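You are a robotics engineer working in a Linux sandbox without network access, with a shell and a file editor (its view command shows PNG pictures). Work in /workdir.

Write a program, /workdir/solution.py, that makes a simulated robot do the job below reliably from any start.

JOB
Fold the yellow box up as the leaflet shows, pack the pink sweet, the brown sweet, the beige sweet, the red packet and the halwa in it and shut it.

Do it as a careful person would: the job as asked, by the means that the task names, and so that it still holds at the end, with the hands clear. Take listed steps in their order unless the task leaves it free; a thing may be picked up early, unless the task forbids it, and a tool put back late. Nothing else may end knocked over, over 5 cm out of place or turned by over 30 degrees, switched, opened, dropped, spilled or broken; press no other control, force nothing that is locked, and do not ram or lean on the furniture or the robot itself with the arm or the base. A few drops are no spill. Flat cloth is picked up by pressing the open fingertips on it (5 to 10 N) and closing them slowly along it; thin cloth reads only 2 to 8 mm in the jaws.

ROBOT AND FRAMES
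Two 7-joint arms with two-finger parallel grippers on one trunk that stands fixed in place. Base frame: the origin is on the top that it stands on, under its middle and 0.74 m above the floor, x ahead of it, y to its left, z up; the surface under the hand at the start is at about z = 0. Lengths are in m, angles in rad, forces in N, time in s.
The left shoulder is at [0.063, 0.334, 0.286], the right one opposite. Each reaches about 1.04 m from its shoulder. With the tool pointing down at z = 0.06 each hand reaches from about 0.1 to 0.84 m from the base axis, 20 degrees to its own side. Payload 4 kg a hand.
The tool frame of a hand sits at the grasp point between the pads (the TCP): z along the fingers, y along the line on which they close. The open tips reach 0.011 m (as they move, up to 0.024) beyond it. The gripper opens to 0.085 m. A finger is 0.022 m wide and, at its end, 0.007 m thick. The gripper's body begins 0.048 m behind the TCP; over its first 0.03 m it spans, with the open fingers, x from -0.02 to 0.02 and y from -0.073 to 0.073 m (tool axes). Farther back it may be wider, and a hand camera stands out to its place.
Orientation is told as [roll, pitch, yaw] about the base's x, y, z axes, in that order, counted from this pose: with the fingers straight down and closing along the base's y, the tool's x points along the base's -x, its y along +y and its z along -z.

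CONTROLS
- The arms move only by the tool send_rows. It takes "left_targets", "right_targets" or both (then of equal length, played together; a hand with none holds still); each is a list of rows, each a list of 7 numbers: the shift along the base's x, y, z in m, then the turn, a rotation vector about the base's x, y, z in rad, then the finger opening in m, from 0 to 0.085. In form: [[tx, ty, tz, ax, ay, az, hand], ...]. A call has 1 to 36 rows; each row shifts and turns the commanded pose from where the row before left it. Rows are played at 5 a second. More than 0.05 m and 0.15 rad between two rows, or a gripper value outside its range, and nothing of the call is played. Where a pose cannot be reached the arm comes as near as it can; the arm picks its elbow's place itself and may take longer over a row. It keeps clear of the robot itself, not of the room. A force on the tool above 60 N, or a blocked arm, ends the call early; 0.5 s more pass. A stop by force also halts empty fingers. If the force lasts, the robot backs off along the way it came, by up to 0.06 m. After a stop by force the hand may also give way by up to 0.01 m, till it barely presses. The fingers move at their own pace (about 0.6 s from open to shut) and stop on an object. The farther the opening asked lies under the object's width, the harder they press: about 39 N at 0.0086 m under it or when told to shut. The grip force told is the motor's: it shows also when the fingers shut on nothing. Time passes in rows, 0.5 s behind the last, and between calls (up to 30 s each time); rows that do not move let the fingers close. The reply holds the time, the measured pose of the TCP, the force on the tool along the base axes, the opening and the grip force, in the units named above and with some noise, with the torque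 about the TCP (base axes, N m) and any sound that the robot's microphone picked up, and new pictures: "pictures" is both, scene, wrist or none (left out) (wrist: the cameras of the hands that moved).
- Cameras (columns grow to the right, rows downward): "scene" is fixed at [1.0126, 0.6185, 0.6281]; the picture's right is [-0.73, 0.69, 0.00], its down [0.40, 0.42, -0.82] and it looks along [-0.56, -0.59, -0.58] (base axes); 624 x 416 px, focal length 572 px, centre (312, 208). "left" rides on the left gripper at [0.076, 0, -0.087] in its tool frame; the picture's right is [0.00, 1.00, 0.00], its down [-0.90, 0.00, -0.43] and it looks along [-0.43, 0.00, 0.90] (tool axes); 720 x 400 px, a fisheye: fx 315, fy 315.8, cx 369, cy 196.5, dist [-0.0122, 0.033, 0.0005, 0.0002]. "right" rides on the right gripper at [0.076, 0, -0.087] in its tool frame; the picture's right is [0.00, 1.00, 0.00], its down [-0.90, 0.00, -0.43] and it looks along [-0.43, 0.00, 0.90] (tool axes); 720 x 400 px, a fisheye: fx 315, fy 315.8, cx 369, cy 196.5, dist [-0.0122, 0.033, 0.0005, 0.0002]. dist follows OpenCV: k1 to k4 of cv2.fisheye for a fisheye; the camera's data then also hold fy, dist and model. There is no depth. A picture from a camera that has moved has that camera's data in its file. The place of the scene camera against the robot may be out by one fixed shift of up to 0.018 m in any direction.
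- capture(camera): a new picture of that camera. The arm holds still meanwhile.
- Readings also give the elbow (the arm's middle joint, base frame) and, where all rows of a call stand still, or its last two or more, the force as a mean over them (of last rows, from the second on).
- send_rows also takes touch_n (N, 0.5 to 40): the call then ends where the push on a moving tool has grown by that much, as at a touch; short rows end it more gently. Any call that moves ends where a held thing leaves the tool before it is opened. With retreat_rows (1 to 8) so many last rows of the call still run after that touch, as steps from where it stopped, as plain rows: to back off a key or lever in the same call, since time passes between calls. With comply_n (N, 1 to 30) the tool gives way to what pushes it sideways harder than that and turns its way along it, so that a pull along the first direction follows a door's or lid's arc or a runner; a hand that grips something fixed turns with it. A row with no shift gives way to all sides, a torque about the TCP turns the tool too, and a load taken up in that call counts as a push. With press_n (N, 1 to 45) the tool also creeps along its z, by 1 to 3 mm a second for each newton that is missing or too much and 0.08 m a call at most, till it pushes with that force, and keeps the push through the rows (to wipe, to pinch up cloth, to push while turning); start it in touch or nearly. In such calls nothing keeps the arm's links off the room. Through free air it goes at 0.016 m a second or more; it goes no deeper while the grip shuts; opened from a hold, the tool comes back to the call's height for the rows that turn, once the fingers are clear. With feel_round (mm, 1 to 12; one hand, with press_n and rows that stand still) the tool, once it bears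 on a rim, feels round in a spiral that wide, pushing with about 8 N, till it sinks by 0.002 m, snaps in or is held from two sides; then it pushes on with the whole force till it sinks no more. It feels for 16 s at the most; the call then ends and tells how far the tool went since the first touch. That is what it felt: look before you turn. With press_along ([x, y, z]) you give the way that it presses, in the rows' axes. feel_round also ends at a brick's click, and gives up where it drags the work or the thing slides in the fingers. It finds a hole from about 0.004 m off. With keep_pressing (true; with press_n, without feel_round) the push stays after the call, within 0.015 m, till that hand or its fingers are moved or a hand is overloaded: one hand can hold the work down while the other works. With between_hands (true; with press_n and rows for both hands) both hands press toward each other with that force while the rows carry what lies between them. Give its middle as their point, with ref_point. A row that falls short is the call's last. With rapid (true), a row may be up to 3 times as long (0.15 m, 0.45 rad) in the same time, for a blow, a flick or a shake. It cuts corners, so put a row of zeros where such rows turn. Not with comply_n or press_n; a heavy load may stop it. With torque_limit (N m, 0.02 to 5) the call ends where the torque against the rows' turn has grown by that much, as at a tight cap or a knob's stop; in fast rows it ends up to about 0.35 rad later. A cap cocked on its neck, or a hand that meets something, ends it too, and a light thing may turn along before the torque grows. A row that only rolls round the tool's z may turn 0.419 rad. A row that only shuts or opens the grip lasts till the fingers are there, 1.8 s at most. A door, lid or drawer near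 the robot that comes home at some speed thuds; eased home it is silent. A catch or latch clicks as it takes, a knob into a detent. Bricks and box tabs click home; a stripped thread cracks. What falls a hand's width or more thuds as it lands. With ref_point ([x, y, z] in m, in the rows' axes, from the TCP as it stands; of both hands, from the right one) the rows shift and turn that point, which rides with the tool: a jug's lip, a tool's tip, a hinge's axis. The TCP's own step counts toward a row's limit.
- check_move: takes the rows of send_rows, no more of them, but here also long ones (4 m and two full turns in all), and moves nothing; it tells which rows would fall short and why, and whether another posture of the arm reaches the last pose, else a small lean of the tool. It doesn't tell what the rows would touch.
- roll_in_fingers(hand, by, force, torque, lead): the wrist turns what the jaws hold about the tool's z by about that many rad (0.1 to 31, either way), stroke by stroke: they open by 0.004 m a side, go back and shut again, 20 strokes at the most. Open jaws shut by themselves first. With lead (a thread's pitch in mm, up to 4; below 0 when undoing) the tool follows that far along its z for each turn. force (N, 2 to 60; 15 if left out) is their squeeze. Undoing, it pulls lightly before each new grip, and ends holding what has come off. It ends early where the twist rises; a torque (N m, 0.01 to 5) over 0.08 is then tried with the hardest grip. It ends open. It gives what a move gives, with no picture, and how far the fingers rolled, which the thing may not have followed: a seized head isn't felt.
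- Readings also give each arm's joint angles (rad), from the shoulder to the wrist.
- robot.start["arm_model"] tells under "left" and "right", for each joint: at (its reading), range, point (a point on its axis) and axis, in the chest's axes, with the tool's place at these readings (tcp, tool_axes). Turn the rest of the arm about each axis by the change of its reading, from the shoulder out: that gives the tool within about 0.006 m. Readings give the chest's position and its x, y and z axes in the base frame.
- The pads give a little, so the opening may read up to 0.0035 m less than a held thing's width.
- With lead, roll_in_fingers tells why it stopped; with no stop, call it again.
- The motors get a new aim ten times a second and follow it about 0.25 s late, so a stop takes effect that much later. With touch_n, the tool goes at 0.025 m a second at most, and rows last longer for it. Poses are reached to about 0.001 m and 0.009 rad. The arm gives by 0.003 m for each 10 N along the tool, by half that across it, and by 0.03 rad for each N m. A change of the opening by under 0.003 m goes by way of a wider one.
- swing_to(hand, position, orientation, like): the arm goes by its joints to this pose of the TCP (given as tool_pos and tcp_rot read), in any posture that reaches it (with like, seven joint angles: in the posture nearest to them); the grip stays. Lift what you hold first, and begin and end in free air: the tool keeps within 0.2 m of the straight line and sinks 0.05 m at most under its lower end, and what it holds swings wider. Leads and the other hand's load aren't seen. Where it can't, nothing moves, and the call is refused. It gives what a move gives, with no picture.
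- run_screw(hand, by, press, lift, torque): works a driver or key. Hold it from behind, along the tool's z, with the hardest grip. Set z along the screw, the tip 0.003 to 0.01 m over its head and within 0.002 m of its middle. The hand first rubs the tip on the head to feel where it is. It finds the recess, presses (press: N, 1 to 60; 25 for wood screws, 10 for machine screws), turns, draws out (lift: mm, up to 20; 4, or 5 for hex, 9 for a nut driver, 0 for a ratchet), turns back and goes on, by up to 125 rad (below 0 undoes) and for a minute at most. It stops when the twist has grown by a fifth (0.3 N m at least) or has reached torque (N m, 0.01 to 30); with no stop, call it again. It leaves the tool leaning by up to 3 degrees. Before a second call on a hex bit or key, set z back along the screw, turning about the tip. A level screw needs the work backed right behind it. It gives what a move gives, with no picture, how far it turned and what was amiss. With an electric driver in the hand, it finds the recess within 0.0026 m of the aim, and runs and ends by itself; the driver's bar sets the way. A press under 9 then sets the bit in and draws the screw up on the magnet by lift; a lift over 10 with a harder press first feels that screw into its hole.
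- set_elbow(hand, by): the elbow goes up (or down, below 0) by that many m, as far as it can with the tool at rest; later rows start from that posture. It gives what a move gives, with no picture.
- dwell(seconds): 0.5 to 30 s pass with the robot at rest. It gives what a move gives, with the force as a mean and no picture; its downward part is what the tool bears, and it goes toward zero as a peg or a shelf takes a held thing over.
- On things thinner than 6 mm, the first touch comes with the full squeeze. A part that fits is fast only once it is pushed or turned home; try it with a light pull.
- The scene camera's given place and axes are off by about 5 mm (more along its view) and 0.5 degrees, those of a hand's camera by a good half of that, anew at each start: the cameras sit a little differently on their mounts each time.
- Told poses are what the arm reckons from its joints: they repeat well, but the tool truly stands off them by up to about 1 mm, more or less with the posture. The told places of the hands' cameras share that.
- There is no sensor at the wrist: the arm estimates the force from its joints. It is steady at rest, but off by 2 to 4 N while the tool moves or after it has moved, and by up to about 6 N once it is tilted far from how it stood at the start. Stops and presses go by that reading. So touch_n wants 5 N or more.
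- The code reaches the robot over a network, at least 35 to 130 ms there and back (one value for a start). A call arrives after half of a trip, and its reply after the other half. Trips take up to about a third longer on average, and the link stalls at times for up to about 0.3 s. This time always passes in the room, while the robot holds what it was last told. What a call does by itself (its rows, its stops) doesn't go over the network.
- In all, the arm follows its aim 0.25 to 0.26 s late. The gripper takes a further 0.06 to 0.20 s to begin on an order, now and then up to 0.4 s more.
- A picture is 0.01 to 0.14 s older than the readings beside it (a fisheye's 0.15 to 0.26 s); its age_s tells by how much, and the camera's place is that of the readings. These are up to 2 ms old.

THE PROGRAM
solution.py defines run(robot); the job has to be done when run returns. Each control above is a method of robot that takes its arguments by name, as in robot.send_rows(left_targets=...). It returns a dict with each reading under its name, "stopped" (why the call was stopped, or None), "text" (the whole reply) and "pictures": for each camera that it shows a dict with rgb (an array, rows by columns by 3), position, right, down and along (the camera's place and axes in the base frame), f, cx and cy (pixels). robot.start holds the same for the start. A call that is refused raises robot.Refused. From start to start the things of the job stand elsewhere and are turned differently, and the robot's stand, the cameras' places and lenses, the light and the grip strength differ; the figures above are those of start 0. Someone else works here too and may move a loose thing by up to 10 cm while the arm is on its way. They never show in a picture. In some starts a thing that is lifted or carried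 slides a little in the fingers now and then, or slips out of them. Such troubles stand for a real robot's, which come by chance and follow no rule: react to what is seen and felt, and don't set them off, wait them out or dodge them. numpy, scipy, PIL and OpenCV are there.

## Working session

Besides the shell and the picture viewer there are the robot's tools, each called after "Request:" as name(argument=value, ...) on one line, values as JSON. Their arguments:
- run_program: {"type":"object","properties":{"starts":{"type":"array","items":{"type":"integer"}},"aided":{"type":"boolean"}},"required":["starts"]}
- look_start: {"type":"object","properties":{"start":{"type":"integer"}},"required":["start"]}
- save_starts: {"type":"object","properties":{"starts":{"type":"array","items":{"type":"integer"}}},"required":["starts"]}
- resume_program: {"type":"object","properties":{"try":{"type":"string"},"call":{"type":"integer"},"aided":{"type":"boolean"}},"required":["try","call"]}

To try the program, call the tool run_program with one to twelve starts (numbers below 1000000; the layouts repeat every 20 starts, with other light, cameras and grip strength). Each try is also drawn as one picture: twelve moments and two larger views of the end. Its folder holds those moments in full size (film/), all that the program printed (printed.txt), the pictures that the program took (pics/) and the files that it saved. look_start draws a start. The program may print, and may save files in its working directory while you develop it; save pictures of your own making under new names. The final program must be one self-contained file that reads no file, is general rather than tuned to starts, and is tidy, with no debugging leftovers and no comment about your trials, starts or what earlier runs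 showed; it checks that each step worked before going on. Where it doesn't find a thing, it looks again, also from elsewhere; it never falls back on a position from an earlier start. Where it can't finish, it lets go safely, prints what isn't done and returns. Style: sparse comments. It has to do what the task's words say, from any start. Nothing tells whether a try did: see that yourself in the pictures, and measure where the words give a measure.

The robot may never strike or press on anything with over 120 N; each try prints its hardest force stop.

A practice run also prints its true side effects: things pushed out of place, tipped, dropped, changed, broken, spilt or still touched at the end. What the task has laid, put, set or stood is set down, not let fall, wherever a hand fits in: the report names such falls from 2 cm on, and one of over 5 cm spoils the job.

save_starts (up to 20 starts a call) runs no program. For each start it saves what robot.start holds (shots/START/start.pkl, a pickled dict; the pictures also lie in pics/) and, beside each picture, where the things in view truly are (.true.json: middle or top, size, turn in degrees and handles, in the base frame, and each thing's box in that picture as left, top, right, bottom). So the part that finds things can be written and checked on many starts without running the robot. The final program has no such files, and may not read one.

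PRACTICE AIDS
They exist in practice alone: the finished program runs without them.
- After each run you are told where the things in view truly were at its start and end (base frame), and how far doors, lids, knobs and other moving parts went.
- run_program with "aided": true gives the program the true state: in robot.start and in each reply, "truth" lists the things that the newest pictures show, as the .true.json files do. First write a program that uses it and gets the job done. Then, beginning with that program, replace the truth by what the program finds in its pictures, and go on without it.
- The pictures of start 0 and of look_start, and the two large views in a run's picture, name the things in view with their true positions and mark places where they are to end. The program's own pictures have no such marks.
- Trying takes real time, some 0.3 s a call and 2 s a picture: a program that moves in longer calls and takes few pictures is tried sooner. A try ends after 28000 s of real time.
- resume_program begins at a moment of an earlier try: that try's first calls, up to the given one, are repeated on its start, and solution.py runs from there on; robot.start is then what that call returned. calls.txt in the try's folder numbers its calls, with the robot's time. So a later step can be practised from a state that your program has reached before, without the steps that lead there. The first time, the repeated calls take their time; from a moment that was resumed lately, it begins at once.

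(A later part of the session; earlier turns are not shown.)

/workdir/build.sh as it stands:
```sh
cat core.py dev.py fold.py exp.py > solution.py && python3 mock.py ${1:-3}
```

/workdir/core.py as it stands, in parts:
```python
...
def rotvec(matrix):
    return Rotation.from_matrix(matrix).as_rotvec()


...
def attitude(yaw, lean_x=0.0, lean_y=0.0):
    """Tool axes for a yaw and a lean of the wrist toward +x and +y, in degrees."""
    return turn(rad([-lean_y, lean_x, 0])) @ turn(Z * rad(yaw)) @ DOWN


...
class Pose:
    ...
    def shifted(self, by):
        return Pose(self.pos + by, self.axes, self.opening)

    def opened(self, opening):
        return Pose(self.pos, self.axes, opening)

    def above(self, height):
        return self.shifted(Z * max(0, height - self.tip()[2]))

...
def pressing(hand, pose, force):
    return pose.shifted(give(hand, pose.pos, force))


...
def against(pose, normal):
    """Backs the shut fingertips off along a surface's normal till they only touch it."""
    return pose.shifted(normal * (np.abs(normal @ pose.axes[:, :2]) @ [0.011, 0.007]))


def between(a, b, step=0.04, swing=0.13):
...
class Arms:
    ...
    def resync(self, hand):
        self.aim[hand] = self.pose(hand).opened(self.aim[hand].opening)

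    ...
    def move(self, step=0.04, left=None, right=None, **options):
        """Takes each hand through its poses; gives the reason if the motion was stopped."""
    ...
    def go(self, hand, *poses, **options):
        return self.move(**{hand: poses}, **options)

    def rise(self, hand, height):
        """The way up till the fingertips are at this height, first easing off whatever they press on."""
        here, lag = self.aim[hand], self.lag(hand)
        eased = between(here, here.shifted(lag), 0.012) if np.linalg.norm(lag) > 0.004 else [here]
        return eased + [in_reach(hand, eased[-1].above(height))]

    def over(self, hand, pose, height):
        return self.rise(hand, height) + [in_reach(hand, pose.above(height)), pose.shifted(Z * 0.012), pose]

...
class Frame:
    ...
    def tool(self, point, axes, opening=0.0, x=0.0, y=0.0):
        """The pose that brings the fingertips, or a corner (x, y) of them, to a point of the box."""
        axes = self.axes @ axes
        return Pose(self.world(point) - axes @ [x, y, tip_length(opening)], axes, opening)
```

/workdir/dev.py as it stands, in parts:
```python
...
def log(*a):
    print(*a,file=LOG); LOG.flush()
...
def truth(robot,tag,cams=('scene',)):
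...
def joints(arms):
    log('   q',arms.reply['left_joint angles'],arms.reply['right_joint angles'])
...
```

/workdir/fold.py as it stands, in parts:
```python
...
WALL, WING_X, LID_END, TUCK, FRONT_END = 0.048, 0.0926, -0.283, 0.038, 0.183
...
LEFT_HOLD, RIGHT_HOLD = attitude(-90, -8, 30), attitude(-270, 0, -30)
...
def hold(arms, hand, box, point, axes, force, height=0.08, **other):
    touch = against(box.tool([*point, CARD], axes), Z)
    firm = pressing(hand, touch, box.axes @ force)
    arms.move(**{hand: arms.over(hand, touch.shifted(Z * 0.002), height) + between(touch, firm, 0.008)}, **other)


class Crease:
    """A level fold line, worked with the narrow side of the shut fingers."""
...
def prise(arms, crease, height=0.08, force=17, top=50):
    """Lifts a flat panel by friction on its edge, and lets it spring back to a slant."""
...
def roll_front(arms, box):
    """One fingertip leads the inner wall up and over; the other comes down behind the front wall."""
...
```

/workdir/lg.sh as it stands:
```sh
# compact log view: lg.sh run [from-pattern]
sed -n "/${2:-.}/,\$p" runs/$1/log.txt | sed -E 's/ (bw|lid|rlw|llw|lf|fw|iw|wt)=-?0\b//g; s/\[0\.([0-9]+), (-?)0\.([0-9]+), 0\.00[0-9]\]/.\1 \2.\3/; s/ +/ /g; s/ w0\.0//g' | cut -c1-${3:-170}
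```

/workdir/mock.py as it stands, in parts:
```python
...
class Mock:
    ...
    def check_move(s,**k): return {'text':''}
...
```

```bash
cd /workdir && sh lg.sh 013_start11 | cut -c1-210; cut -c1-100 runs/013_start11/calls.txt | tail -70
```

```text
# start .6 .009 149.0 0 rbe=0 rfe=-0 rs=0
 11.2 r tip[ 56 -200 181] e2/0 F[ 0 1 -2] w11.5 
 12.1 r tip[ 63 -203 178] e3/0 F[-1 1 -1] 
 q [0.578, 0.417, 0.429, 1.546, -0.178, 1.215, -1.696] [0.86, 0.754, 1.107, 1.473, -0.682, 1.335, -1.274]
 14.9 l tip[-15 109 8] e1/0 F[ 1 -1 1] r tip[ 13 -108 10] e2/0 F[ 0 -1 -1] 
 19.9 l tip[ -15 -104 36] e1/0 F[ 0 -2 -1] r tip[ 162 -231 38] e3/0 F[-1 0 -2] 
# slid .572 -.151 179.0 0 lbe=0 llw=1 rfe=0 rs=0 wt=1
 22.3 l tip[ 0 111 8] e1/0 F[0 0 1] r tip[ 0 -108 10] e2/0 F[0 1 0] 
 24.5 l tip[ 6 111 36] e1/0 F[-3 0 -1] r tip[ 12 -106 38] e3/0 F[ 0 0 -1] 
# slid .581 -.15 180.0 0 lbe=0 lfe=0 rbe=0 rfe=0 wt=1
 28.6 l tip[-44 26 8] e21/2 F[-6 1 29] r tip[150 -39 87] e2/0 F[ 0 0 -3] 
 31.8 r tip[154 -6 3] e14/2 F[19 -1 0] 
 35.2 r tip[136 -6 40] e15/2 F[11 -2 6] 
# prised True .58 -.151 179.0 0 lbe=0 lfe=0 ls=53 rfe=0 rs=0 wt=1
 36.5 r tip[165 0 7] e2/0 F[ 0 -2 -1] 
# released .58 -.151 179.0 0 lbe=0 lfe=0 ls=22 rfe=0 rs=0 wt=1
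 40.8 r tip[78 -4 26] e21/2 F[13 1 15] 
# over .58 -.151 179.0 0 lbe=-70 lfe=-70 ls=158 rfe=0 rs=0 wt=1
 49.7 r tip[119 -4 79] e3/0 F[ 1 1 -2] 
# rest .58 -.151 179.0 0 lbe=-37 lfe=-37 ls=92 rfe=0 rs=0 wt=1
 53.2 l tip[44 25 8] e27/3 F[ 3 -3 21] r tip[-150 -38 87] e3/0 F[-1 0 0] 
 56.5 r tip[-153 -6 1] e9/1 F[-14 0 0] 
 59.9 r tip[-138 -6 35] e7/1 F[-13 -2 6] 
# prised True .583 -.15 -180.0 0 lfe=-37 ls=92 rbe=0 rfe=0 rs=46 wt=1
 61.2 r tip[-167 -1 5] e2/0 F[ 1 0 -1] 
# released .583 -.15 -180.0 0 lfe=-37 ls=92 rbe=0 rfe=0 rs=18 wt=1
 65.5 r tip[-76 -4 24] e13/0 F[-11 -2 23] 
# over .582 -.15 -180.0 0 lfe=-37 ls=92 rbe=-68 rfe=-68 rs=158 wt=1
 74.0 r tip[-117 -4 77] e2/0 F[ 2 0 -1] 
# rest .582 -.15 -180.0 0 lfe=-37 ls=92 rbe=-37 rfe=-37 rs=92 wt=1
 80.5 r tip[-61 -57 28] e2/0 F[-1 0 0] 
# ear over .582 -.15 -180.0 0 lbe=-37 lfe=-37 ls=92 rbe=138 rs=88 wt=1
 87.0 r tip[ -66 -103 75] e2/0 F[ 0 1 -2] 
# ear rest .582 -.15 -180.0 0 lfe=-37 ls=92 rbe=80 rs=85 wt=1
 93.8 r tip[ 62 -57 28] e3/0 F[-1 -1 -1] 
# ear over .582 -.15 -180.0 0 lbe=138 lfe=-37 ls=87 rbe=80 rs=85 wt=1
 100.1 r tip[ 66 -103 75] e2/0 F[-2 2 -3] 
# ear rest .582 -.15 -180.0 0 lbe=80 lfe=-37 llw=1 ls=86 rs=85 wt=1
 104.4 l tip[-109 120 85] e1/0 F[-1 -2 -1] r tip[ 0 -79 86] e2/0 F[-1 0 -2] 
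 107.0 r tip[ -1 -29 8] e17/1 F[ 0 1 22] 
 113.4 l tip[-62 57 26] e1/0 F[ 1 -1 0] 
# ear over .581 -.15 -180.0 0 lbe=80 ls=86 rbe=80 rfe=135 rs=85 wt=1
 120.4 l tip[-64 104 72] e1/0 F[-1 0 0] 
# ear rest .581 -.15 -180.0 0 lbe=80 ls=86 rbe=80 rfe=78 rs=84 wt=1
 128.0 l tip[61 58 26] e0/0 F[-1 0 -2] 
# ear over .581 -.15 -180.0 0 lbe=80 lfe=136 ls=84 rbe=80 rs=84 wt=1
 134.3 l tip[ 67 104 73] e1/0 F[-1 0 -2] 
# ear rest .581 -.15 -180.0 0 lbe=80 lfe=79 ls=84 rbe=80 rs=84 wt=1
 137.7 l tip[ 1 199 81] e1/1 F[0 0 0] r tip[ 0 -27 61] e2/0 F[-2 0 -2] 
 q [0.674, 0.864, 0.377, 1.234, -0.33, 1.101, -1.838] [0.297, 0.859, 0.552, 1.587, -1.059, 1.162, -0.826]
 140.9 r tip[ 0 109 8] e23/1 F[-2 -5 30] 
 144.1 l tip[ 0 193 0] e14/1 F[-2 18 5] 
 147.5 l tip[ 0 176 37] e11/1 F[-1 13 8] 
# prised True .581 -.15 -180.0 0 iw=37 lbe=80 lfe=79 ls=84 rbe=80 rfe=78 rs=84 wt=15
 148.8 l tip[ 0 202 4] e0/0 F[ 0 -1 1] 
# released .581 -.15 -180.0 0 iw=13 lbe=80 lfe=79 ls=84 rbe=80 rfe=78 rs=84 wt=2
 152.4 r tip[ 0 -18 8] e20/1 F[-2 -2 28] 
# held .581 -.15 -180.0 0 iw=13 lbe=80 ls=84 rbe=80 rfe=78 rs=84 wt=2
 160.4 l tip[ 1 108 76] e2/0 F[0 2 0] w30.4 
 161.8 l tip[ 0 82 70] e1/0 F[-2 0 2] w42.4 
# front 90 .581 -.15 -180.0 0 fw=91 iw=26 lbe=80 lfe=91 rbe=80 rfe=91 rs=82 wt=11
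 166.4 l tip[ 0 65 53] e4/1 F[-1 2 4] w48.3 
# rolled 160 .581 -.15 -180.0 0 fw=92 iw=37 lbe=80 lfe=105 rbe=80 rfe=105 rs=82 wt=34
 167.9 l tip[ 0 64 45] e7/1 F[-1 1 6] w48.3 
# rolled 180 .581 -.15 -180.0 0 fw=92 iw=38 lbe=80 lfe=105 rbe=80 rfe=105 rs=82 wt=48
 169.1 l tip[ 0 62 45] e14/1 F[-7 4 16] w43.5 
# rolled 200 .581 -.15 -180.0 0 fw=92 iw=53 lbe=80 lfe=104 rbe=80 rfe=104 rs=82 wt=40
 170.8 l tip[ 1 63 79] e21/0 F[2 0 1] w30.1 stopped in row 3 (left hand): the held thing left the tool; the commanded pose is now the measured one
# opened .581 -.15 -180.0 0 fw=44 iw=39 lbe=80 lfe=80 rbe=80 rfe=80 rs=84 wt=21
496.25128960609436
7 20.0 s capture
8 22.3 s send_rows
9 24.5 s send_rows
10 24.6 s capture
11 28.6 s send_rows
12 31.8 s send_rows
13 35.2 s send_rows
14 35.3 s capture
15 36.5 s send_rows
16 36.6 s capture
17 40.8 s send_rows
18 47.4 s dwell
19 47.5 s capture
20 49.7 s send_rows
21 49.8 s capture
22 53.2 s send_rows
23 56.5 s send_rows
24 59.9 s send_rows
25 60.0 s capture
26 61.2 s send_rows
27 61.3 s capture
28 65.5 s send_rows
29 72.1 s dwell
30 72.2 s capture
31 74.0 s send_rows
32 74.1 s capture
33 80.5 s send_rows
34 85.1 s dwell
35 85.2 s capture
36 87.0 s send_rows
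37 87.1 s capture
38 93.8 s send_rows
39 98.4 s dwell
40 98.5 s capture
41 100.1 s send_rows
42 100.2 s capture
43 104.4 s send_rows
44 107.0 s send_rows
45 113.4 s send_rows
46 118.0 s dwell
47 118.1 s capture
48 120.4 s send_rows
49 120.5 s capture
50 128.0 s send_rows
51 132.6 s dwell
52 132.7 s capture
53 134.3 s send_rows
54 134.4 s capture
55 137.7 s send_rows
56 140.9 s send_rows
57 144.1 s send_rows
58 147.5 s send_rows
59 147.6 s capture
60 148.8 s send_rows
61 148.9 s capture
62 152.4 s send_rows
63 152.5 s capture
64 160.4 s send_rows
65 161.8 s send_rows
66 161.9 s capture
67 164.5 s dwell
68 166.4 s send_rows
69 166.5 s capture
70 167.9 s send_rows
71 168.0 s capture
72 169.1 s send_rows
73 169.2 s capture
74 170.8 s send_rows
75 170.9 s capture
76 171.0 s capture
```

```bash
cd /workdir
cat > exp.py <<'EOF'
def nudge(arms, hand, box, side):
    axes = attitude(-180, side * 4, 24)
    at = lambda x: against(box.tool([side * x, 0.05, 0.03], axes), box.axes @ (side * X))
    arms.go(hand, *arms.over(hand, at(0.118), 0.075), *between(at(0.118), at(0.094), 0.005), at(0.094))
    truth(arms.robot, 'nudged')
    arms.go(hand, at(0.11), at(0.11).above(0.075))

def run(robot):
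    arms=Arms(robot); box=truth(robot,'start'); arms.aim['left'].opening=0; arms.aim['right'].opening=0
    for side in (1,-1):
        nudge(arms,'left',box,side); box=truth(robot,'rest')
    axes=attitude(-90)
    arms.go('right',arms.aim['right'].shifted(Z*0.03),arms.aim['right'].shifted(Z*0.07)); arms.resync('right')
    arms.move(left=[box.tool([0,0.2,0.08],axes)],right=arms.rise('right',0.06)); joints(arms)
    hold(arms,'right',box,(0,0.108),RIGHT_HOLD,[0,8,-35])
    c=Crease('left',box,(0,FRONT_END-0.047),Y,0.047,axes)
    prise(arms,c,top=52); box=truth(robot,'released')
    hold(arms,'right',box,(0,-0.02),RIGHT_HOLD,[0,4,-30]); box=truth(robot,'held')
    roll_front(arms,box)
    arms.go('left',arms.aim['left'].opened(0.03),arms.aim['left'].opened(0.03).shifted(Z*0.07)); truth(robot,'opened',('scene','left'))
    log(time.time()-T0)
EOF
sh build.sh 11 | tail -3
```

```text
ok: t=63 calls=23 pics=17
```

Request:
resume_program(try="013_start11", call=54, aided=true)

```text
start 11: the program ran to its end; ended at 189 s after 38 calls; force stops 0; side effects: sweet box is still touched; picture: runs/015_start11/film.png
truly, at the start (base frame, m): yellow box middle [0.6, 0.009, 0.002], turned 149.0 degrees; sweet middle [0.296, 0.451, 0.014], turned -13.0 degrees; yellow box inside top [0.599, 0.007, 0.003], turned 149.0 degrees; sweet middle [0.389, 0.429, 0.014], turned -13.0 degrees; sweet middle [0.481, 0.408, 0.013], turned -13.0 degrees; red packet middle [0.416, 0.339, 0.014], turned -13.0 degrees; halwa middle [0.318, 0.361, 0.015], turned -103.0 degrees; sweet box leaflet middle [0.263, -0.007, 0.133], turned 78.0 degrees; sweet tray middle [0.376, 0.389, 0.005], turned -103.0 degrees; yellow box right back ear middle [0.442, -0.018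, 0.002], turned to 0.0 degrees (shut 90.0, open 0.0); yellow box right side middle [0.497, 0.072, 0.002], turned to 0.0 degrees (shut 90.0, open 0.0); yellow box right lid wing middle [0.396, -0.112, 0.002], turned to 0.0 degrees (shut 90.0, open 0.0); yellow box right front ear middle [0.553, 0.163, 0.002], turned to -0.0 degrees (shut 90.0, open 0.0); yellow box back wall middle [0.545, -0.082, 0.002], turned to -0.0 degrees (shut 90.0, open 0.0); yellow box lid middle [0.492, -0.167, 0.002], turned to 0.0 degrees (shut 90.0, open 0.0); yellow box front wall middle [0.655, 0.099, 0.002], turned to -0.0 degrees (shut 90.0, open 0.0)
truly, at the end (base frame, m): yellow box middle [0.579, -0.143, 0.002], turned -180.0 degrees; sweet middle [0.296, 0.451, 0.014], turned -13.0 degrees; yellow box inside top [0.579, -0.144, 0.003], turned -180.0 degrees; sweet middle [0.389, 0.429, 0.014], turned -13.0 degrees; sweet middle [0.481, 0.408, 0.013], turned -13.0 degrees; red packet middle [0.416, 0.339, 0.014], turned -13.0 degrees; halwa middle [0.318, 0.361, 0.015], turned -103.0 degrees; yellow box inner wall middle [0.579, -0.05, 0.059], turned to 59.3 degrees (shut 90.0, open 0.0); yellow box back wall middle [0.58, -0.249, 0.002], turned to 0.1 degrees (shut 90.0, open 0.0); yellow box wall top middle [0.579, -0.031, 0.043], turned to 34.3 degrees (shut 90.0, open 0.0); yellow box right back ear middle [0.509, -0.226, 0.026], turned to 79.3 degrees (shut 90.0, open 0.0); yellow box left back ear middle [0.65, -0.226, 0.026], turned to 79.5 degrees (shut 90.0, open 0.0); yellow box front wall middle [0.579, -0.046, 0.02], turned to 51.5 degrees (shut 90.0, open 0.0); yellow box right side middle [0.482, -0.143, 0.026], turned to 88.1 degrees (shut 90.0, open 0.0); yellow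 box left side middle [0.677, -0.143, 0.026], turned to 88.1 degrees (shut 90.0, open 0.0); yellow box left front ear middle [0.648, -0.062, 0.027], turned to 85.8 degrees (shut 90.0, open 0.0)
truly, parts that move: yellow box right back ear turns from 90 (shut) to 0 (open) degrees: 0 at the start, -68.3 to 139.2 on the way, 79.3 at the end; yellow box right side turns from 90 (shut) to 0 (open) degrees: 0 at the start, 0 to 157.7 on the way, 88.1 at the end; yellow box right lid wing turns from 90 (shut) to 0 (open) degrees: 0 at the start, 0 to 0.4 on the way, 0.4 at the end; yellow box right front ear turns from 90 (shut) to 0 (open) degrees: -0 at the start, -68.3 to 134.8 on the way, 89.6 at the end; yellow box back wall turns from 90 (shut) to 0 (open) degrees: -0 at the start, -0 to 0.2 on the way, 0.1 at the end; yellow box lid turns from 90 (shut) to 0 (open) degrees: 0 at the start, -0.1 to 0 on the way, -0.1 at the end; yellow box front wall turns from 90 (shut) to 0 (open) degrees: -0 at the start, -0 to 91.1 on the way, 51.5 at the end; yellow box left side turns from 90 (shut) to 0 (open) degrees: 91.6 at the start, 83.6 to 92 on the way, 88.1 at the end
```

```bash
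cd /workdir && sh lg.sh 015_start11
```

```text
# start .581 -.15 -180.0 0 lbe=80 lfe=79 ls=84 rbe=80 rs=84 wt=1
 138.1 l tip[107 50 30] e2/0 F[ 5 -1 -2] 
# nudged .581 -.15 -180.0 0 lbe=80 lfe=79 ls=92 rbe=80 rfe=78 rs=84 wt=1
 139.4 l tip[121 51 74] e1/0 F[-1 -2 -2] 
# rest .581 -.15 -180.0 0 lbe=80 lfe=79 ls=92 rbe=80 rfe=78 rs=84
 143.9 l tip[-108 49 30] e3/1 F[-8 0 2] 
# nudged .581 -.15 -180.0 0 lbe=80 lfe=79 ls=92 rbe=80 rfe=78 rs=92 wt=1
 145.4 l tip[-121 49 75] e1/0 F[-1 -1 -2] 
# rest .581 -.15 -180.0 0 lbe=80 lfe=79 ls=92 rbe=80 rfe=78 rs=92
 146.7 r tip[ -5 -31 63] e15/1 F[-1 0 -2] 
 149.9 l tip[ 0 199 79] e1/0 F[-1 -1 -2] r tip[ -5 -30 63] e0/0 F[ 0 -1 -2] 
 q [0.853, 0.944, 0.766, 1.239, -0.646, 1.204, -1.646] [0.293, 0.848, 0.552, 1.604, -1.056, 1.161, -0.815]
 153.1 r tip[ 0 109 8] e23/1 F[-4 -6 32] 
 156.3 l tip[ 0 193 0] e13/1 F[ 0 17 3] 
 159.8 l tip[ 0 178 35] e13/1 F[ 0 14 6] 
# prised True .58 -.151 -180.0 0 iw=29 lbe=80 lfe=79 ls=92 rbe=80 rfe=78 rs=92 wt=18
 161.1 l tip[ 0 202 4] e1/0 F[-1 0 0] 
# released .58 -.15 -180.0 0 iw=9 lbe=80 lfe=79 ls=92 rbe=80 rfe=78 rs=92 wt=3
 164.6 r tip[ 0 -20 8] e20/1 F[ 0 -2 30] 
# held .58 -.151 -180.0 0 iw=9 lbe=80 ls=92 rbe=80 rfe=78 rs=92 wt=3
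 172.5 l tip[ 0 108 77] e2/0 F[-1 2 2] w30.4 
 173.9 l tip[-1 83 71] e2/0 F[0 2 1] w42.4 
# front 90 .58 -.151 -180.0 0 fw=91 iw=21 lbe=80 lfe=91 rbe=80 rfe=91 rs=84 wt=14
 178.6 l tip[-1 66 53] e4/0 F[0 2 4] w48.0 
# rolled 160 .58 -.15 -180.0 0 fw=91 iw=30 lbe=80 lfe=94 rbe=80 rfe=94 rs=84 wt=42
 180.1 l tip[ 0 64 43] e5/0 F[0 1 4] w48.0 
# rolled 180 .58 -.15 -180.0 0 fw=91 iw=30 lbe=80 lfe=98 rbe=80 rfe=98 rs=84 wt=59
 181.2 l tip[-1 64 38] e7/1 F[-2 1 8] w42.9 
# rolled 200 .58 -.15 -180.0 0 fw=91 iw=52 lbe=80 lfe=96 rbe=80 rfe=96 rs=84 wt=53
 183.2 l tip[-2 68 27] e3/0 F[-2 0 4] w32.8 
# rolled 225 .58 -.15 -180.0 0 fw=87 iw=72 lbe=80 lfe=89 rbe=80 rfe=89 rs=87 wt=65
 185.0 l tip[-1 74 21] e5/0 F[-2 2 7] w17.3 
# rolled 250 .58 -.15 -180.0 0 fw=90 iw=101 lbe=80 lfe=91 rbe=80 rfe=91 rs=88 wt=64
 186.3 l tip[-1 76 19] e3/0 F[0 0 0] w13.6 stopped in row 2 (left hand): the held thing left the tool; the commanded pose is now the measured one
# squeezed .579 -.15 -180.0 0 fw=90 iw=110 lbe=80 lfe=90 ls=88 rbe=80 rfe=90 wt=62
 188.8 l tip[ 0 78 89] e2/0 F[-1 0 -2] w30.4 
# opened .579 -.143 -180.0 0 fw=52 iw=59 lbe=80 lfe=86 ls=88 rbe=79 rs=88 wt=34
429.42135977745056
```

```bash
cd /workdir && tail -22 runs/015_start11/calls.txt; cat > exp.py <<'EOF'
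def run(robot):
    arms=Arms(robot); box=truth(robot,'start'); arms.aim['right'].opening=0
    at=lambda w,z=0.016: box.tool([0,0.078,z],attitude(-180),w)
    for w in (0.009,0.004,0.0):
        arms.go('left',at(w),at(w)); truth(robot,'squeeze %.3f'%w)
    for z in (0.012,0.008,0.004):
        arms.go('left',at(0,z),at(0,z)); truth(robot,'down %.3f'%z)
    arms.go('left',at(0.03,0.014)); truth(robot,'open')
    arms.go('left',arms.aim['left'].shifted(Z*0.07)); truth(robot,'opened',('scene','left'))
EOF
sh build.sh 11 | tail -3
```

```text
71 161.2 s capture
72 164.6 s send_rows
73 164.7 s capture
74 172.5 s send_rows
75 173.9 s send_rows
76 174.1 s capture
77 176.7 s dwell
78 178.6 s send_rows
79 178.7 s capture
80 180.1 s send_rows
81 180.2 s capture
82 181.2 s send_rows
83 181.3 s capture
84 183.2 s send_rows
85 183.3 s capture
86 185.0 s send_rows
87 185.1 s capture
88 186.3 s send_rows
89 186.4 s capture
90 188.8 s send_rows
91 188.9 s capture
92 189.0 s capture
ok: t=13 calls=8 pics=10
```

Request:
resume_program(try="015_start11", call=88, aided=true)

```text
start 11: the program ran to its end; ended at 197 s after 18 calls; force stops 0; side effects: sweet box is still touched; picture: runs/016_start11/film.png
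truly, at the start (base frame, m): yellow box middle [0.6, 0.009, 0.002], turned 149.0 degrees; sweet middle [0.296, 0.451, 0.014], turned -13.0 degrees; yellow box inside top [0.599, 0.007, 0.003], turned 149.0 degrees; sweet middle [0.389, 0.429, 0.014], turned -13.0 degrees; sweet middle [0.481, 0.408, 0.013], turned -13.0 degrees; red packet middle [0.416, 0.339, 0.014], turned -13.0 degrees; halwa middle [0.318, 0.361, 0.015], turned -103.0 degrees; sweet box leaflet middle [0.263, -0.007, 0.133], turned 78.0 degrees; sweet tray middle [0.376, 0.389, 0.005], turned -103.0 degrees; yellow box right back ear middle [0.442, -0.018, 0.002], turned to 0.0 degrees (shut 90.0, open 0.0); yellow box right side middle [0.497, 0.072, 0.002], turned to 0.0 degrees (shut 90.0, open 0.0); yellow box right lid wing middle [0.396, -0.112, 0.002], turned to 0.0 degrees (shut 90.0, open 0.0); yellow box right front ear middle [0.553, 0.163, 0.002], turned to -0.0 degrees (shut 90.0, open 0.0); yellow box back wall middle [0.545, -0.082, 0.002], turned to -0.0 degrees (shut 90.0, open 0.0); yellow box lid middle [0.492, -0.167, 0.002], turned to 0.0 degrees (shut 90.0, open 0.0); yellow box front wall middle [0.655, 0.099, 0.002], turned to -0.0 degrees (shut 90.0, open 0.0)
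truly, at the end (base frame, m): yellow box middle [0.58, -0.141, 0.002], turned -180.0 degrees; sweet middle [0.296, 0.451, 0.014], turned -13.0 degrees; yellow box inside top [0.58, -0.142, 0.003], turned -180.0 degrees; sweet middle [0.389, 0.429, 0.014], turned -13.0 degrees; sweet middle [0.481, 0.408, 0.013], turned -13.0 degrees; red packet middle [0.416, 0.339, 0.014], turned -13.0 degrees; halwa middle [0.318, 0.361, 0.015], turned -103.0 degrees; yellow box inner wall middle [0.579, -0.051, 0.056], turned to 70.3 degrees (shut 90.0, open 0.0); yellow box back wall middle [0.581, -0.246, 0.002], turned to 0.1 degrees (shut 90.0, open 0.0); yellow box wall top middle [0.579, -0.029, 0.043], turned to 34.2 degrees (shut 90.0, open 0.0); yellow box right back ear middle [0.51, -0.225, 0.026], turned to 79.1 degrees (shut 90.0, open 0.0); yellow box left back ear middle [0.651, -0.223, 0.026], turned to 79.3 degrees (shut 90.0, open 0.0); yellow box front wall middle [0.579, -0.044, 0.021], turned to 51.8 degrees (shut 90.0, open 0.0); yellow box right side middle [0.483, -0.141, 0.026], turned to 88.2 degrees (shut 90.0, open 0.0); yellow box right front ear middle [0.511, -0.061, 0.026], turned to 85.9 degrees (shut 90.0, open 0.0); yellow box left side middle [0.677, -0.14, 0.026], turned to 88.2 degrees (shut 90.0, open 0.0)
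truly, parts that move: yellow box right back ear turns from 90 (shut) to 0 (open) degrees: 0 at the start, 0 to 79.5 on the way, 79.1 at the end; yellow box right side turns from 90 (shut) to 0 (open) degrees: 0 at the start, 0 to 92 on the way, 88.2 at the end; yellow box right lid wing turns from 90 (shut) to 0 (open) degrees: 0 at the start, 0 to 0 on the way, 0 at the end; yellow box right front ear turns from 90 (shut) to 0 (open) degrees: -0 at the start, -0 to 97.6 on the way, 85.9 at the end; yellow box back wall turns from 90 (shut) to 0 (open) degrees: -0 at the start, -0.3 to 0.8 on the way, 0.1 at the end; yellow box lid turns from 90 (shut) to 0 (open) degrees: 0 at the start, -0.1 to 0.1 on the way, -0.1 at the end; yellow box front wall turns from 90 (shut) to 0 (open) degrees: -0 at the start, -0 to 91.1 on the way, 51.8 at the end; yellow box left front ear turns from 90 (shut) to 0 (open) degrees: 78.8 at the start, 78.8 to 97.6 on the way, 85.9 at the end
```

```bash
cd /workdir && sh lg.sh 016_start11 . 260
```

```text
# start .579 -.15 -180.0 0 fw=90 iw=110 lbe=80 lfe=90 ls=88 rbe=80 rfe=90 rs=88 wt=62
 188.0 l tip[ 0 80 16] e2/0 F[ 0 1 -1] w10.4 stopped in row 2 (left hand): the held thing left the tool; the commanded pose is now the measured one
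# squeeze 0.009 .579 -.149 180.0 0 fw=90 iw=119 lbe=80 lfe=90 ls=88 rbe=79 rfe=90 rs=88 wt=58
 189.1 l tip[ 0 76 16] e2/0 F[ 0 0 -3] w9.1 
# squeeze 0.004 .579 -.152 180.0 0 fw=90 iw=120 lbe=80 lfe=90 ls=88 rbe=79 rfe=90 rs=88 wt=59
 190.2 l tip[ 0 79 16] e1/0 F[ 0 0 -2] w9.1 
# squeeze 0.000 .579 -.152 180.0 0 fw=90 iw=120 lbe=80 lfe=90 ls=88 rbe=79 rfe=90 rs=88 wt=59
 191.3 l tip[ 0 78 15] e4/0 F[0 0 1] w9.1 
# down 0.012 .579 -.152 180.0 0 fw=90 iw=120 lbe=80 lfe=90 ls=88 rbe=79 rfe=90 rs=88 wt=59
 192.5 l tip[ 0 78 15] e7/0 F[-3 2 8] w9.1 
# down 0.008 .579 -.152 180.0 0 fw=90 iw=120 lbe=80 lfe=90 ls=88 rbe=79 rfe=90 rs=88 wt=59
 193.6 l tip[ 0 78 15] e11/0 F[-5 3 14] w9.1 
# down 0.004 .579 -.152 180.0 0 fw=90 iw=120 lbe=80 lfe=90 ls=88 rbe=79 rfe=90 rs=88 wt=59
 195.0 l tip[-1 78 14] e2/0 F[ 0 -2 -2] w30.7 
# open .579 -.142 -180.0 1 bw=1 fw=88 iw=102 lbe=80 lfe=89 ls=88 rbe=79 rfe=89 rs=88 wt=48
 196.9 l tip[-1 68 84] e2/0 F[ 0 -1 -1] w30.1 
# opened .58 -.141 -180.0 0 fw=52 iw=70 lbe=79 lfe=86 ls=88 rbe=79 rfe=86 rs=88 wt=34
```

```bash
cd /workdir && cat > exp.py <<'EOF'
def run(robot):
    arms=Arms(robot); box=truth(robot,'start'); arms.aim['right'].opening=0
    at=lambda w,z=0.016: box.tool([0,0.078,z],attitude(-180),w)
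    arms.go('left',at(0.009),at(0.009)); truth(robot,'squeeze')
    arms.go('right',arms.aim['right'].shifted(Z*0.03),arms.aim['right'].shifted(Z*0.06)); arms.resync('right')
    top=against(box.tool([-0.055,0.077,0.052],attitude(-270,-25,0)),Z)
    arms.go('right',box.tool([-0.055,-0.02,0.08],attitude(-270,-25,-10)),top.shifted(Z*0.02),top.shifted(Z*0.004)); joints(arms)
    for f in (10,20,30,40):
        p=pressing('right',top,-f*Z)
        arms.go('right',p,p,step=0.004); truth(robot,'press %d'%f)
    arms.go('left',at(0.03,0.016)); truth(robot,'open')
    arms.go('right',top,top.shifted(Z*0.02),step=0.01); truth(robot,'lifted')
    arms.go('left',arms.aim['left'].shifted(Z*0.07)); truth(robot,'opened',('scene','left'))
EOF
sh build.sh 11 | tail -3
```

```text
ok: t=26 calls=11 pics=10
```

Request:
resume_program(try="015_start11", call=88, aided=true)

```text
start 11: the program ran to its end; ended at 205 s after 20 calls; force stops 0; side effects: sweet box front is still touched; sweet box inner is still touched; picture: runs/017_start11/film.png
truly, at the start (base frame, m): yellow box middle [0.6, 0.009, 0.002], turned 149.0 degrees; sweet middle [0.296, 0.451, 0.014], turned -13.0 degrees; yellow box inside top [0.599, 0.007, 0.003], turned 149.0 degrees; sweet middle [0.389, 0.429, 0.014], turned -13.0 degrees; sweet middle [0.481, 0.408, 0.013], turned -13.0 degrees; red packet middle [0.416, 0.339, 0.014], turned -13.0 degrees; halwa middle [0.318, 0.361, 0.015], turned -103.0 degrees; sweet box leaflet middle [0.263, -0.007, 0.133], turned 78.0 degrees; sweet tray middle [0.376, 0.389, 0.005], turned -103.0 degrees; yellow box right back ear middle [0.442, -0.018, 0.002], turned to 0.0 degrees (shut 90.0, open 0.0); yellow box right side middle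 [0.497, 0.072, 0.002], turned to 0.0 degrees (shut 90.0, open 0.0); yellow box right lid wing middle [0.396, -0.112, 0.002], turned to 0.0 degrees (shut 90.0, open 0.0); yellow box right front ear middle [0.553, 0.163, 0.002], turned to -0.0 degrees (shut 90.0, open 0.0); yellow box back wall middle [0.545, -0.082, 0.002], turned to -0.0 degrees (shut 90.0, open 0.0); yellow box lid middle [0.492, -0.167, 0.002], turned to 0.0 degrees (shut 90.0, open 0.0); yellow box front wall middle [0.655, 0.099, 0.002], turned to -0.0 degrees (shut 90.0, open 0.0)
truly, at the end (base frame, m): yellow box middle [0.581, -0.133, 0.052], turned 180.0 degrees; sweet middle [0.296, 0.451, 0.014], turned -13.0 degrees; yellow box inside top [0.581, -0.135, 0.053], turned 180.0 degrees; sweet middle [0.389, 0.429, 0.014], turned -13.0 degrees; sweet middle [0.481, 0.408, 0.013], turned -13.0 degrees; red packet middle [0.416, 0.339, 0.014], turned -13.0 degrees; halwa middle [0.318, 0.361, 0.015], turned -103.0 degrees; yellow box inner wall middle [0.581, -0.075, 0.098], turned to 99.1 degrees (shut 90.0, open 0.0); yellow box wall top middle [0.581, -0.062, 0.117], turned to 46.6 degrees (shut 90.0, open 0.0); yellow box front wall middle [0.581, -0.056, 0.091], turned to 86.8 degrees (shut 90.0, open 0.0); yellow box right side middle [0.483, -0.137, 0.076], turned to 88.2 degrees (shut 90.0, open 0.0); yellow box left front ear middle [0.649, -0.06, 0.091], turned to 89.3 degrees (shut 90.0, open 0.0); yellow box left side middle [0.678, -0.138, 0.076], turned to 88.2 degrees (shut 90.0, open 0.0); yellow box right back ear middle [0.51, -0.219, 0.061], turned to 79.2 degrees (shut 90.0, open 0.0); yellow box left back ear middle [0.651, -0.219, 0.061], turned to 79.4 degrees (shut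 90.0, open 0.0); yellow box back wall middle [0.58, -0.237, 0.033], turned to 1.1 degrees (shut 90.0, open 0.0)
truly, parts that move: yellow box right back ear turns from 90 (shut) to 0 (open) degrees: 0 at the start, 0 to 79.5 on the way, 79.2 at the end; yellow box right side turns from 90 (shut) to 0 (open) degrees: 0 at the start, 0 to 88.2 on the way, 88.2 at the end; yellow box right lid wing turns from 90 (shut) to 0 (open) degrees: 0 at the start, 0 to 0 on the way, 0 at the end; yellow box right front ear turns from 90 (shut) to 0 (open) degrees: -0 at the start, -0 to -0 on the way, -0 at the end; yellow box back wall turns from 90 (shut) to 0 (open) degrees: -0 at the start, -0.8 to 1.1 on the way, 1.1 at the end; yellow box lid turns from 90 (shut) to 0 (open) degrees: 0 at the start, 0 to 0 on the way, 0 at the end; yellow box front wall turns from 90 (shut) to 0 (open) degrees: -0 at the start, -0 to 90.5 on the way, 86.8 at the end; yellow box wall top turns from 90 (shut) to 0 (open) degrees: 62.1 at the start, 46.6 to 62.1 on the way, 46.6 at the end
```

```bash
cd /workdir && sh lg.sh 017_start11 . 260
```

```text
# start .579 -.15 -180.0 0 fw=90 iw=110 lbe=80 lfe=90 ls=88 rbe=80 rs=88 wt=62
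 188.0 l tip[ 1 80 16] e2/0 F[ 0 1 -1] w10.4 stopped in row 2 (left hand): the held thing left the tool; the commanded pose is now the measured one
# squeeze .579 -.149 180.0 0 fw=90 iw=119 lbe=80 lfe=90 ls=88 rbe=79 rs=88 wt=58
 189.7 r tip[ 1 -21 68] e1/0 F[ 0 0 -2] 
 192.4 r tip[-53 56 77] e27/2 F[ 1 -7 0] right hand out of reach, approached as far as the arm can: row 8 (row 8: the arm would meet the other arm; short by 0.017 m and 0.035 rad)
 q [0.817, 1.093, 0.44, 0.965, -0.438, 1.154, -0.412] [1.26, 0.749, 0.976, 2.025, -1.129, 0.433, -1.14]
 193.8 r tip[-56 57 67] e27/2 F[ 1 -5 2] 
# press 10 .58 -.146 180.0 0 bw=-1 fw=90 iw=119 lbe=80 lfe=90 ls=88 rbe=79 rs=88 wt=60
 195.2 r tip[-60 53 60] e26/2 F[ 0 -3 2] 
# press 20 .58 -.147 180.0 0 fw=90 iw=119 lbe=80 lfe=90 ls=88 rbe=79 rs=88 wt=60
 196.5 r tip[-61 54 53] e25/2 F[ 1 -2 2] 
# press 30 .58 -.147 180.0 0 fw=90 iw=119 lbe=80 lfe=90 ls=88 rbe=79 rs=88 wt=60
 197.8 r tip[-64 53 46] e25/2 F[ 1 -1 2] 
# press 40 .58 -.148 180.0 0 fw=90 iw=119 lbe=80 lfe=90 ls=88 rbe=79 rs=88 wt=60
 199.2 l tip[ 0 76 17] e1/1 F[0 2 0] w29.6 
# open .58 -.144 180.0 0 fw=88 iw=103 lbe=80 lfe=89 ls=88 rbe=79 rs=88 wt=51
 203.9 r tip[-58 51 88] e24/2 F[-2 -7 -6] 
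# lifted .582 -.138 180.0 1 bw=1 fw=87 iw=101 lbe=80 lfe=89 ls=88 rbe=79 rs=88 wt=49
 205.0 l tip[-1 70 83] e5/1 F[ 0 7 -7] w30.4 
# opened [0.581, -0.133, 0.052] 180.0 11 bw=1 fw=87 iw=99 lbe=79 lfe=89 ls=88 rbe=79 rs=88 wt=47
```

```bash
cd /workdir && cat > exp.py <<'EOF'
def rows_to(arms,hand,poses):
    out=[]; a=arms.aim[hand]
    for b in poses:
        out.append([*map(float,b.pos-a.pos),*map(float,rotvec(b.axes@a.axes.T)),b.opening]); a=b
    return out
def run(robot):
    arms=Arms(robot); box=truth(robot,'start'); arms.aim['right'].opening=0
    arms.go('right',arms.aim['right'].shifted(Z*0.03),arms.aim['right'].shifted(Z*0.06)); arms.resync('right')
    first=True
    for xl in (0,0.025,0.05):
      for att in ((-270,-25,0),(-270,0,-20),(-270,-15,-20),(-270,0,0),(-270,-10,-10),(-300,-15,-15),(-240,-15,-15),(0,-15,-15)):
        s=''
        for xr in (-0.04,-0.055,-0.07,-0.085):
            l=box.tool([xl,0.078,0.016],attitude(-180),0.01)
            top=against(box.tool([xr,0.077,0.052],attitude(*att)),Z)
            r=robot.check_move(left_targets=rows_to(arms,'left',[l,l,l]),right_targets=rows_to(arms,'right',[box.tool([xr,-0.02,0.08],attitude(*att)),top.shifted(Z*0.02),top.shifted(-Z*0.01)]))
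            if first: log({k:v for k,v in r.items() if k!='pictures'}); first=False
            m=re.findall(r'short by ([0-9.]+) m',r['text'])
            s+=' %s%s'%('A' if 'other arm' in r['text'] else 'R' if m else 'ok',max(m) if m else '')
        log(xl,att,s)
EOF
sh build.sh 11 | tail -3
```

```text
ok: t=1 calls=1 pics=1
```

Request:
resume_program(try="015_start11", call=88, aided=true)

```text
start 11: the program ran to its end; ended at 198 s after 98 calls; force stops 0; side effects: sweet box front is still touched; sweet box inner is still touched; picture: runs/018_start11/film.png
truly, at the start (base frame, m): yellow box middle [0.6, 0.009, 0.002], turned 149.0 degrees; sweet middle [0.296, 0.451, 0.014], turned -13.0 degrees; yellow box inside top [0.599, 0.007, 0.003], turned 149.0 degrees; sweet middle [0.389, 0.429, 0.014], turned -13.0 degrees; sweet middle [0.481, 0.408, 0.013], turned -13.0 degrees; red packet middle [0.416, 0.339, 0.014], turned -13.0 degrees; halwa middle [0.318, 0.361, 0.015], turned -103.0 degrees; sweet box leaflet middle [0.263, -0.007, 0.133], turned 78.0 degrees; sweet tray middle [0.376, 0.389, 0.005], turned -103.0 degrees; yellow box right back ear middle [0.442, -0.018, 0.002], turned to 0.0 degrees (shut 90.0, open 0.0); yellow box right side middle [0.497, 0.072, 0.002], turned to 0.0 degrees (shut 90.0, open 0.0); yellow box right lid wing middle [0.396, -0.112, 0.002], turned to 0.0 degrees (shut 90.0, open 0.0); yellow box right front ear middle [0.553, 0.163, 0.002], turned to -0.0 degrees (shut 90.0, open 0.0); yellow box back wall middle [0.545, -0.082, 0.002], turned to -0.0 degrees (shut 90.0, open 0.0); yellow box lid middle [0.492, -0.167, 0.002], turned to 0.0 degrees (shut 90.0, open 0.0); yellow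 box front wall middle [0.655, 0.099, 0.002], turned to -0.0 degrees (shut 90.0, open 0.0)
truly, at the end (base frame, m): yellow box middle [0.579, -0.151, 0.002], turned -180.0 degrees; sweet middle [0.296, 0.451, 0.014], turned -13.0 degrees; yellow box inside top [0.579, -0.152, 0.003], turned -180.0 degrees; sweet middle [0.389, 0.429, 0.014], turned -13.0 degrees; sweet middle [0.481, 0.408, 0.013], turned -13.0 degrees; red packet middle [0.416, 0.339, 0.014], turned -13.0 degrees; halwa middle [0.318, 0.361, 0.015], turned -103.0 degrees; yellow box wall top middle [0.579, -0.073, 0.051], turned to 59.9 degrees (shut 90.0, open 0.0); yellow box inner wall middle [0.579, -0.075, 0.029], turned to 119.5 degrees (shut 90.0, open 0.0); yellow box front wall middle [0.579, -0.069, 0.026], turned to 90.5 degrees (shut 90.0, open 0.0); yellow box left front ear middle [0.647, -0.072, 0.027], turned to 90.0 degrees (shut 90.0, open 0.0); yellow box right front ear middle [0.51, -0.073, 0.027], turned to 90.0 degrees (shut 90.0, open 0.0); yellow box left back ear middle [0.649, -0.234, 0.026], turned to 79.5 degrees (shut 90.0, open 0.0); yellow box right back ear middle [0.508, -0.234, 0.026], turned to 79.3 degrees (shut 90.0, open 0.0); yellow box back wall middle [0.579, -0.256, 0.002], turned to -0.0 degrees (shut 90.0, open 0.0); yellow box left side middle [0.676, -0.151, 0.026], turned to 88.2 degrees (shut 90.0, open 0.0)
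truly, parts that move: yellow box right back ear turns from 90 (shut) to 0 (open) degrees: 0 at the start, 0 to 79.5 on the way, 79.3 at the end; yellow box right side turns from 90 (shut) to 0 (open) degrees: 0 at the start, 0 to 88.2 on the way, 88.2 at the end; yellow box right lid wing turns from 90 (shut) to 0 (open) degrees: 0 at the start, 0 to 0 on the way, 0 at the end; yellow box right front ear turns from 90 (shut) to 0 (open) degrees: -0 at the start, -0 to 90 on the way, 90 at the end; yellow box back wall turns from 90 (shut) to 0 (open) degrees: -0 at the start, -0 to 0.1 on the way, -0 at the end; yellow box lid turns from 90 (shut) to 0 (open) degrees: 0 at the start, 0 to 0 on the way, 0 at the end; yellow box front wall turns from 90 (shut) to 0 (open) degrees: -0 at the start, -0 to 90.5 on the way, 90.5 at the end; yellow box wall top turns from 90 (shut) to 0 (open) degrees: 62.1 at the start, 56.5 to 62.1 on the way, 59.9 at the end
```

```bash
cd /workdir && cut -c1-900 runs/018_start11/log.txt
```

```text
# start [0.579, -0.15, 0.002] -180.0 0 bw=0 fw=90 iw=110 lbe=80 lfe=90 ls=88 rbe=80 rs=88 wt=62
  187.6 r tip[  3 -20  49] e20/0 F[-2  1 -2] w0.0 stopped in row 2 (left hand): the held thing left the tool; the commanded pose is now the measured one
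{'stopped': None, 'text': 'right hand would fall short: row 2 (row 2: the arm would meet the other arm; short by 0.012 m and 0.0 rad; another posture of the arm reaches the last pose)', 'right hand would fall short': 'row 2 (row 2: the arm would meet the other arm; short by 0.012 m and 0.0 rad; another posture of the arm reaches the last pose)', 'truth': [{'name': 'yellow box', 'centre': [0.579, -0.15, 0.002], 'size': [0.193, 0.163, 0.003], 'yaw': -180.0, 'tilt': 0, 'foot_top_z': [0.0, 0.003]}, {'name': 'sweet', 'centre': [0.296, 0.451, 0.014], 'size': [0.07, 0.04, 0.02], 'yaw': -13.0, 'tilt': 0, 'foot_top_z': [0.004, 0.024]}, {'name': 'yellow box inside', 'top': [0.579, -0.151, 0.003], 'size': [0.166, 0.126], 'yaw': -180.0}, {'name': 'sweet', 'centre': [0.389, 0.429, 0.014], 'size': [0.07, 0.04, 0.02], 'yaw': -13.0, 'tilt': 0, 'foot_top_z': [0.004, 0.024]}, {'name': 'sweet', 'centre': [
0 (-270, -25, 0)  A0.012 A0.024 ok ok
0 (-270, 0, -20)  A0.005 ok ok ok
0 (-270, -15, -20)  ok ok ok ok
0 (-270, 0, 0)  A0.084 A0.078 A0.049 A0.05
0 (-270, -10, -10)  ok ok ok ok
0 (-300, -15, -15)  ok ok ok ok
0 (-240, -15, -15)  ok ok ok ok
0 (0, -15, -15)  ok ok ok ok
0.025 (-270, -25, 0)  A0.023 ok ok ok
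0.025 (-270, 0, -20)  ok ok ok ok
0.025 (-270, -15, -20)  ok ok ok ok
0.025 (-270, 0, 0)  A0.07 A0.049 A0.044 A0.041
0.025 (-270, -10, -10)  ok ok ok ok
0.025 (-300, -15, -15)  ok ok ok ok
0.025 (-240, -15, -15)  ok ok ok ok
0.025 (0, -15, -15)  ok ok ok ok
0.05 (-270, -25, 0)  ok ok ok ok
0.05 (-270, 0, -20)  ok ok ok ok
0.05 (-270, -15, -20)  ok ok ok ok
0.05 (-270, 0, 0)  A0.043 A0.038 A0.035 A0.032
0.05 (-270, -10, -10)  ok ok ok ok
0.05 (-300, -15, -15)  ok ok ok ok
0.05 (-240, -15, -15)  ok ok ok ok
0.05 (0, -15, -15)  ok ok ok ok
```

```bash
cd /workdir && cat > exp.py <<'EOF'
def run(robot):
    arms=Arms(robot); box=truth(robot,'start'); arms.aim['right'].opening=0
    at=lambda w,z=0.016: box.tool([0,0.078,z],attitude(-180),w)
    arms.go('left',at(0.009),at(0.009)); truth(robot,'squeeze')
    arms.go('right',arms.aim['right'].shifted(Z*0.03),arms.aim['right'].shifted(Z*0.06)); arms.resync('right')
    axes=attitude(-270,-12,-18)
    top=against(box.tool([-0.06,0.079,0.052],axes),Z)
    arms.go('right',box.tool([-0.06,-0.02,0.08],axes),top.shifted(Z*0.02),top.shifted(Z*0.004)); joints(arms)
    for f in (10,20,30,40):
        p=pressing('right',top,-f*Z)
        arms.go('right',p,p,step=0.004); truth(robot,'press %d'%f)
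    arms.go('left',at(0.03,0.016)); truth(robot,'open')
    arms.go('right',top,top.shifted(Z*0.02),step=0.01); truth(robot,'lifted')
    arms.go('left',at(0.07,0.016),at(0.07,0.08)); truth(robot,'opened',('scene','left'))
EOF
sh build.sh 11 | tail -3
```

```text
ok: t=27 calls=11 pics=10
```

Request:
resume_program(try="015_start11", call=88, aided=true)

```text
start 11: the program ran to its end; ended at 202 s after 20 calls; force stops 0; side effects: none; picture: runs/019_start11/film.png
truly, at the start (base frame, m): yellow box middle [0.6, 0.009, 0.002], turned 149.0 degrees; sweet middle [0.296, 0.451, 0.014], turned -13.0 degrees; yellow box inside top [0.599, 0.007, 0.003], turned 149.0 degrees; sweet middle [0.389, 0.429, 0.014], turned -13.0 degrees; sweet middle [0.481, 0.408, 0.013], turned -13.0 degrees; red packet middle [0.416, 0.339, 0.014], turned -13.0 degrees; halwa middle [0.318, 0.361, 0.015], turned -103.0 degrees; sweet box leaflet middle [0.263, -0.007, 0.133], turned 78.0 degrees; sweet tray middle [0.376, 0.389, 0.005], turned -103.0 degrees; yellow box right back ear middle [0.442, -0.018, 0.002], turned to 0.0 degrees (shut 90.0, open 0.0); yellow box right side middle [0.497, 0.072, 0.002], turned to 0.0 degrees (shut 90.0, open 0.0); yellow box right lid wing middle [0.396, -0.112, 0.002], turned to 0.0 degrees (shut 90.0, open 0.0); yellow box right front ear middle [0.553, 0.163, 0.002], turned to -0.0 degrees (shut 90.0, open 0.0); yellow box back wall middle [0.545, -0.082, 0.002], turned to -0.0 degrees (shut 90.0, open 0.0); yellow box lid middle [0.492, -0.167, 0.002], turned to 0.0 degrees (shut 90.0, open 0.0); yellow box front wall middle [0.655, 0.099, 0.002], turned to -0.0 degrees (shut 90.0, open 0.0)
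truly, at the end (base frame, m): yellow box middle [0.583, -0.145, 0.002], turned 180.0 degrees; sweet middle [0.296, 0.451, 0.014], turned -13.0 degrees; yellow box inside top [0.583, -0.147, 0.003], turned 180.0 degrees; sweet middle [0.389, 0.429, 0.014], turned -13.0 degrees; sweet middle [0.481, 0.408, 0.013], turned -13.0 degrees; red packet middle [0.416, 0.339, 0.014], turned -13.0 degrees; halwa middle [0.318, 0.361, 0.015], turned -103.0 degrees; yellow box wall top middle [0.583, -0.067, 0.05], turned to 79.7 degrees (shut 90.0, open 0.0); yellow box inner wall middle [0.583, -0.07, 0.027], turned to 99.3 degrees (shut 90.0, open 0.0); yellow box front wall middle [0.583, -0.063, 0.026], turned to 89.5 degrees (shut 90.0, open 0.0); yellow box right front ear middle [0.515, -0.067, 0.026], turned to 89.6 degrees (shut 90.0, open 0.0); yellow box left front ear middle [0.651, -0.067, 0.026], turned to 89.6 degrees (shut 90.0, open 0.0); yellow box right side middle [0.486, -0.145, 0.026], turned to 88.9 degrees (shut 90.0, open 0.0); yellow box left side middle [0.68, -0.145, 0.026], turned to 88.9 degrees (shut 90.0, open 0.0); yellow box right back ear middle [0.512, -0.228, 0.026], turned to 79.3 degrees (shut 90.0, open 0.0); yellow box left back ear middle [0.653, -0.228, 0.026], turned to 79.5 degrees (shut 90.0, open 0.0)
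truly, parts that move: yellow box right back ear turns from 90 (shut) to 0 (open) degrees: 0 at the start, 0 to 79.5 on the way, 79.3 at the end; yellow box right side turns from 90 (shut) to 0 (open) degrees: 0 at the start, 0 to 88.9 on the way, 88.9 at the end; yellow box right lid wing turns from 90 (shut) to 0 (open) degrees: 0 at the start, 0 to 0 on the way, 0 at the end; yellow box right front ear turns from 90 (shut) to 0 (open) degrees: -0 at the start, -0 to 89.6 on the way, 89.6 at the end; yellow box back wall turns from 90 (shut) to 0 (open) degrees: -0 at the start, -0.8 to -0 on the way, -0.1 at the end; yellow box lid turns from 90 (shut) to 0 (open) degrees: 0 at the start, 0 to 0 on the way, 0 at the end; yellow box front wall turns from 90 (shut) to 0 (open) degrees: -0 at the start, -0 to 90.5 on the way, 89.5 at the end; yellow box wall top turns from 90 (shut) to 0 (open) degrees: 62.1 at the start, 57.7 to 79.9 on the way, 79.7 at the end
```

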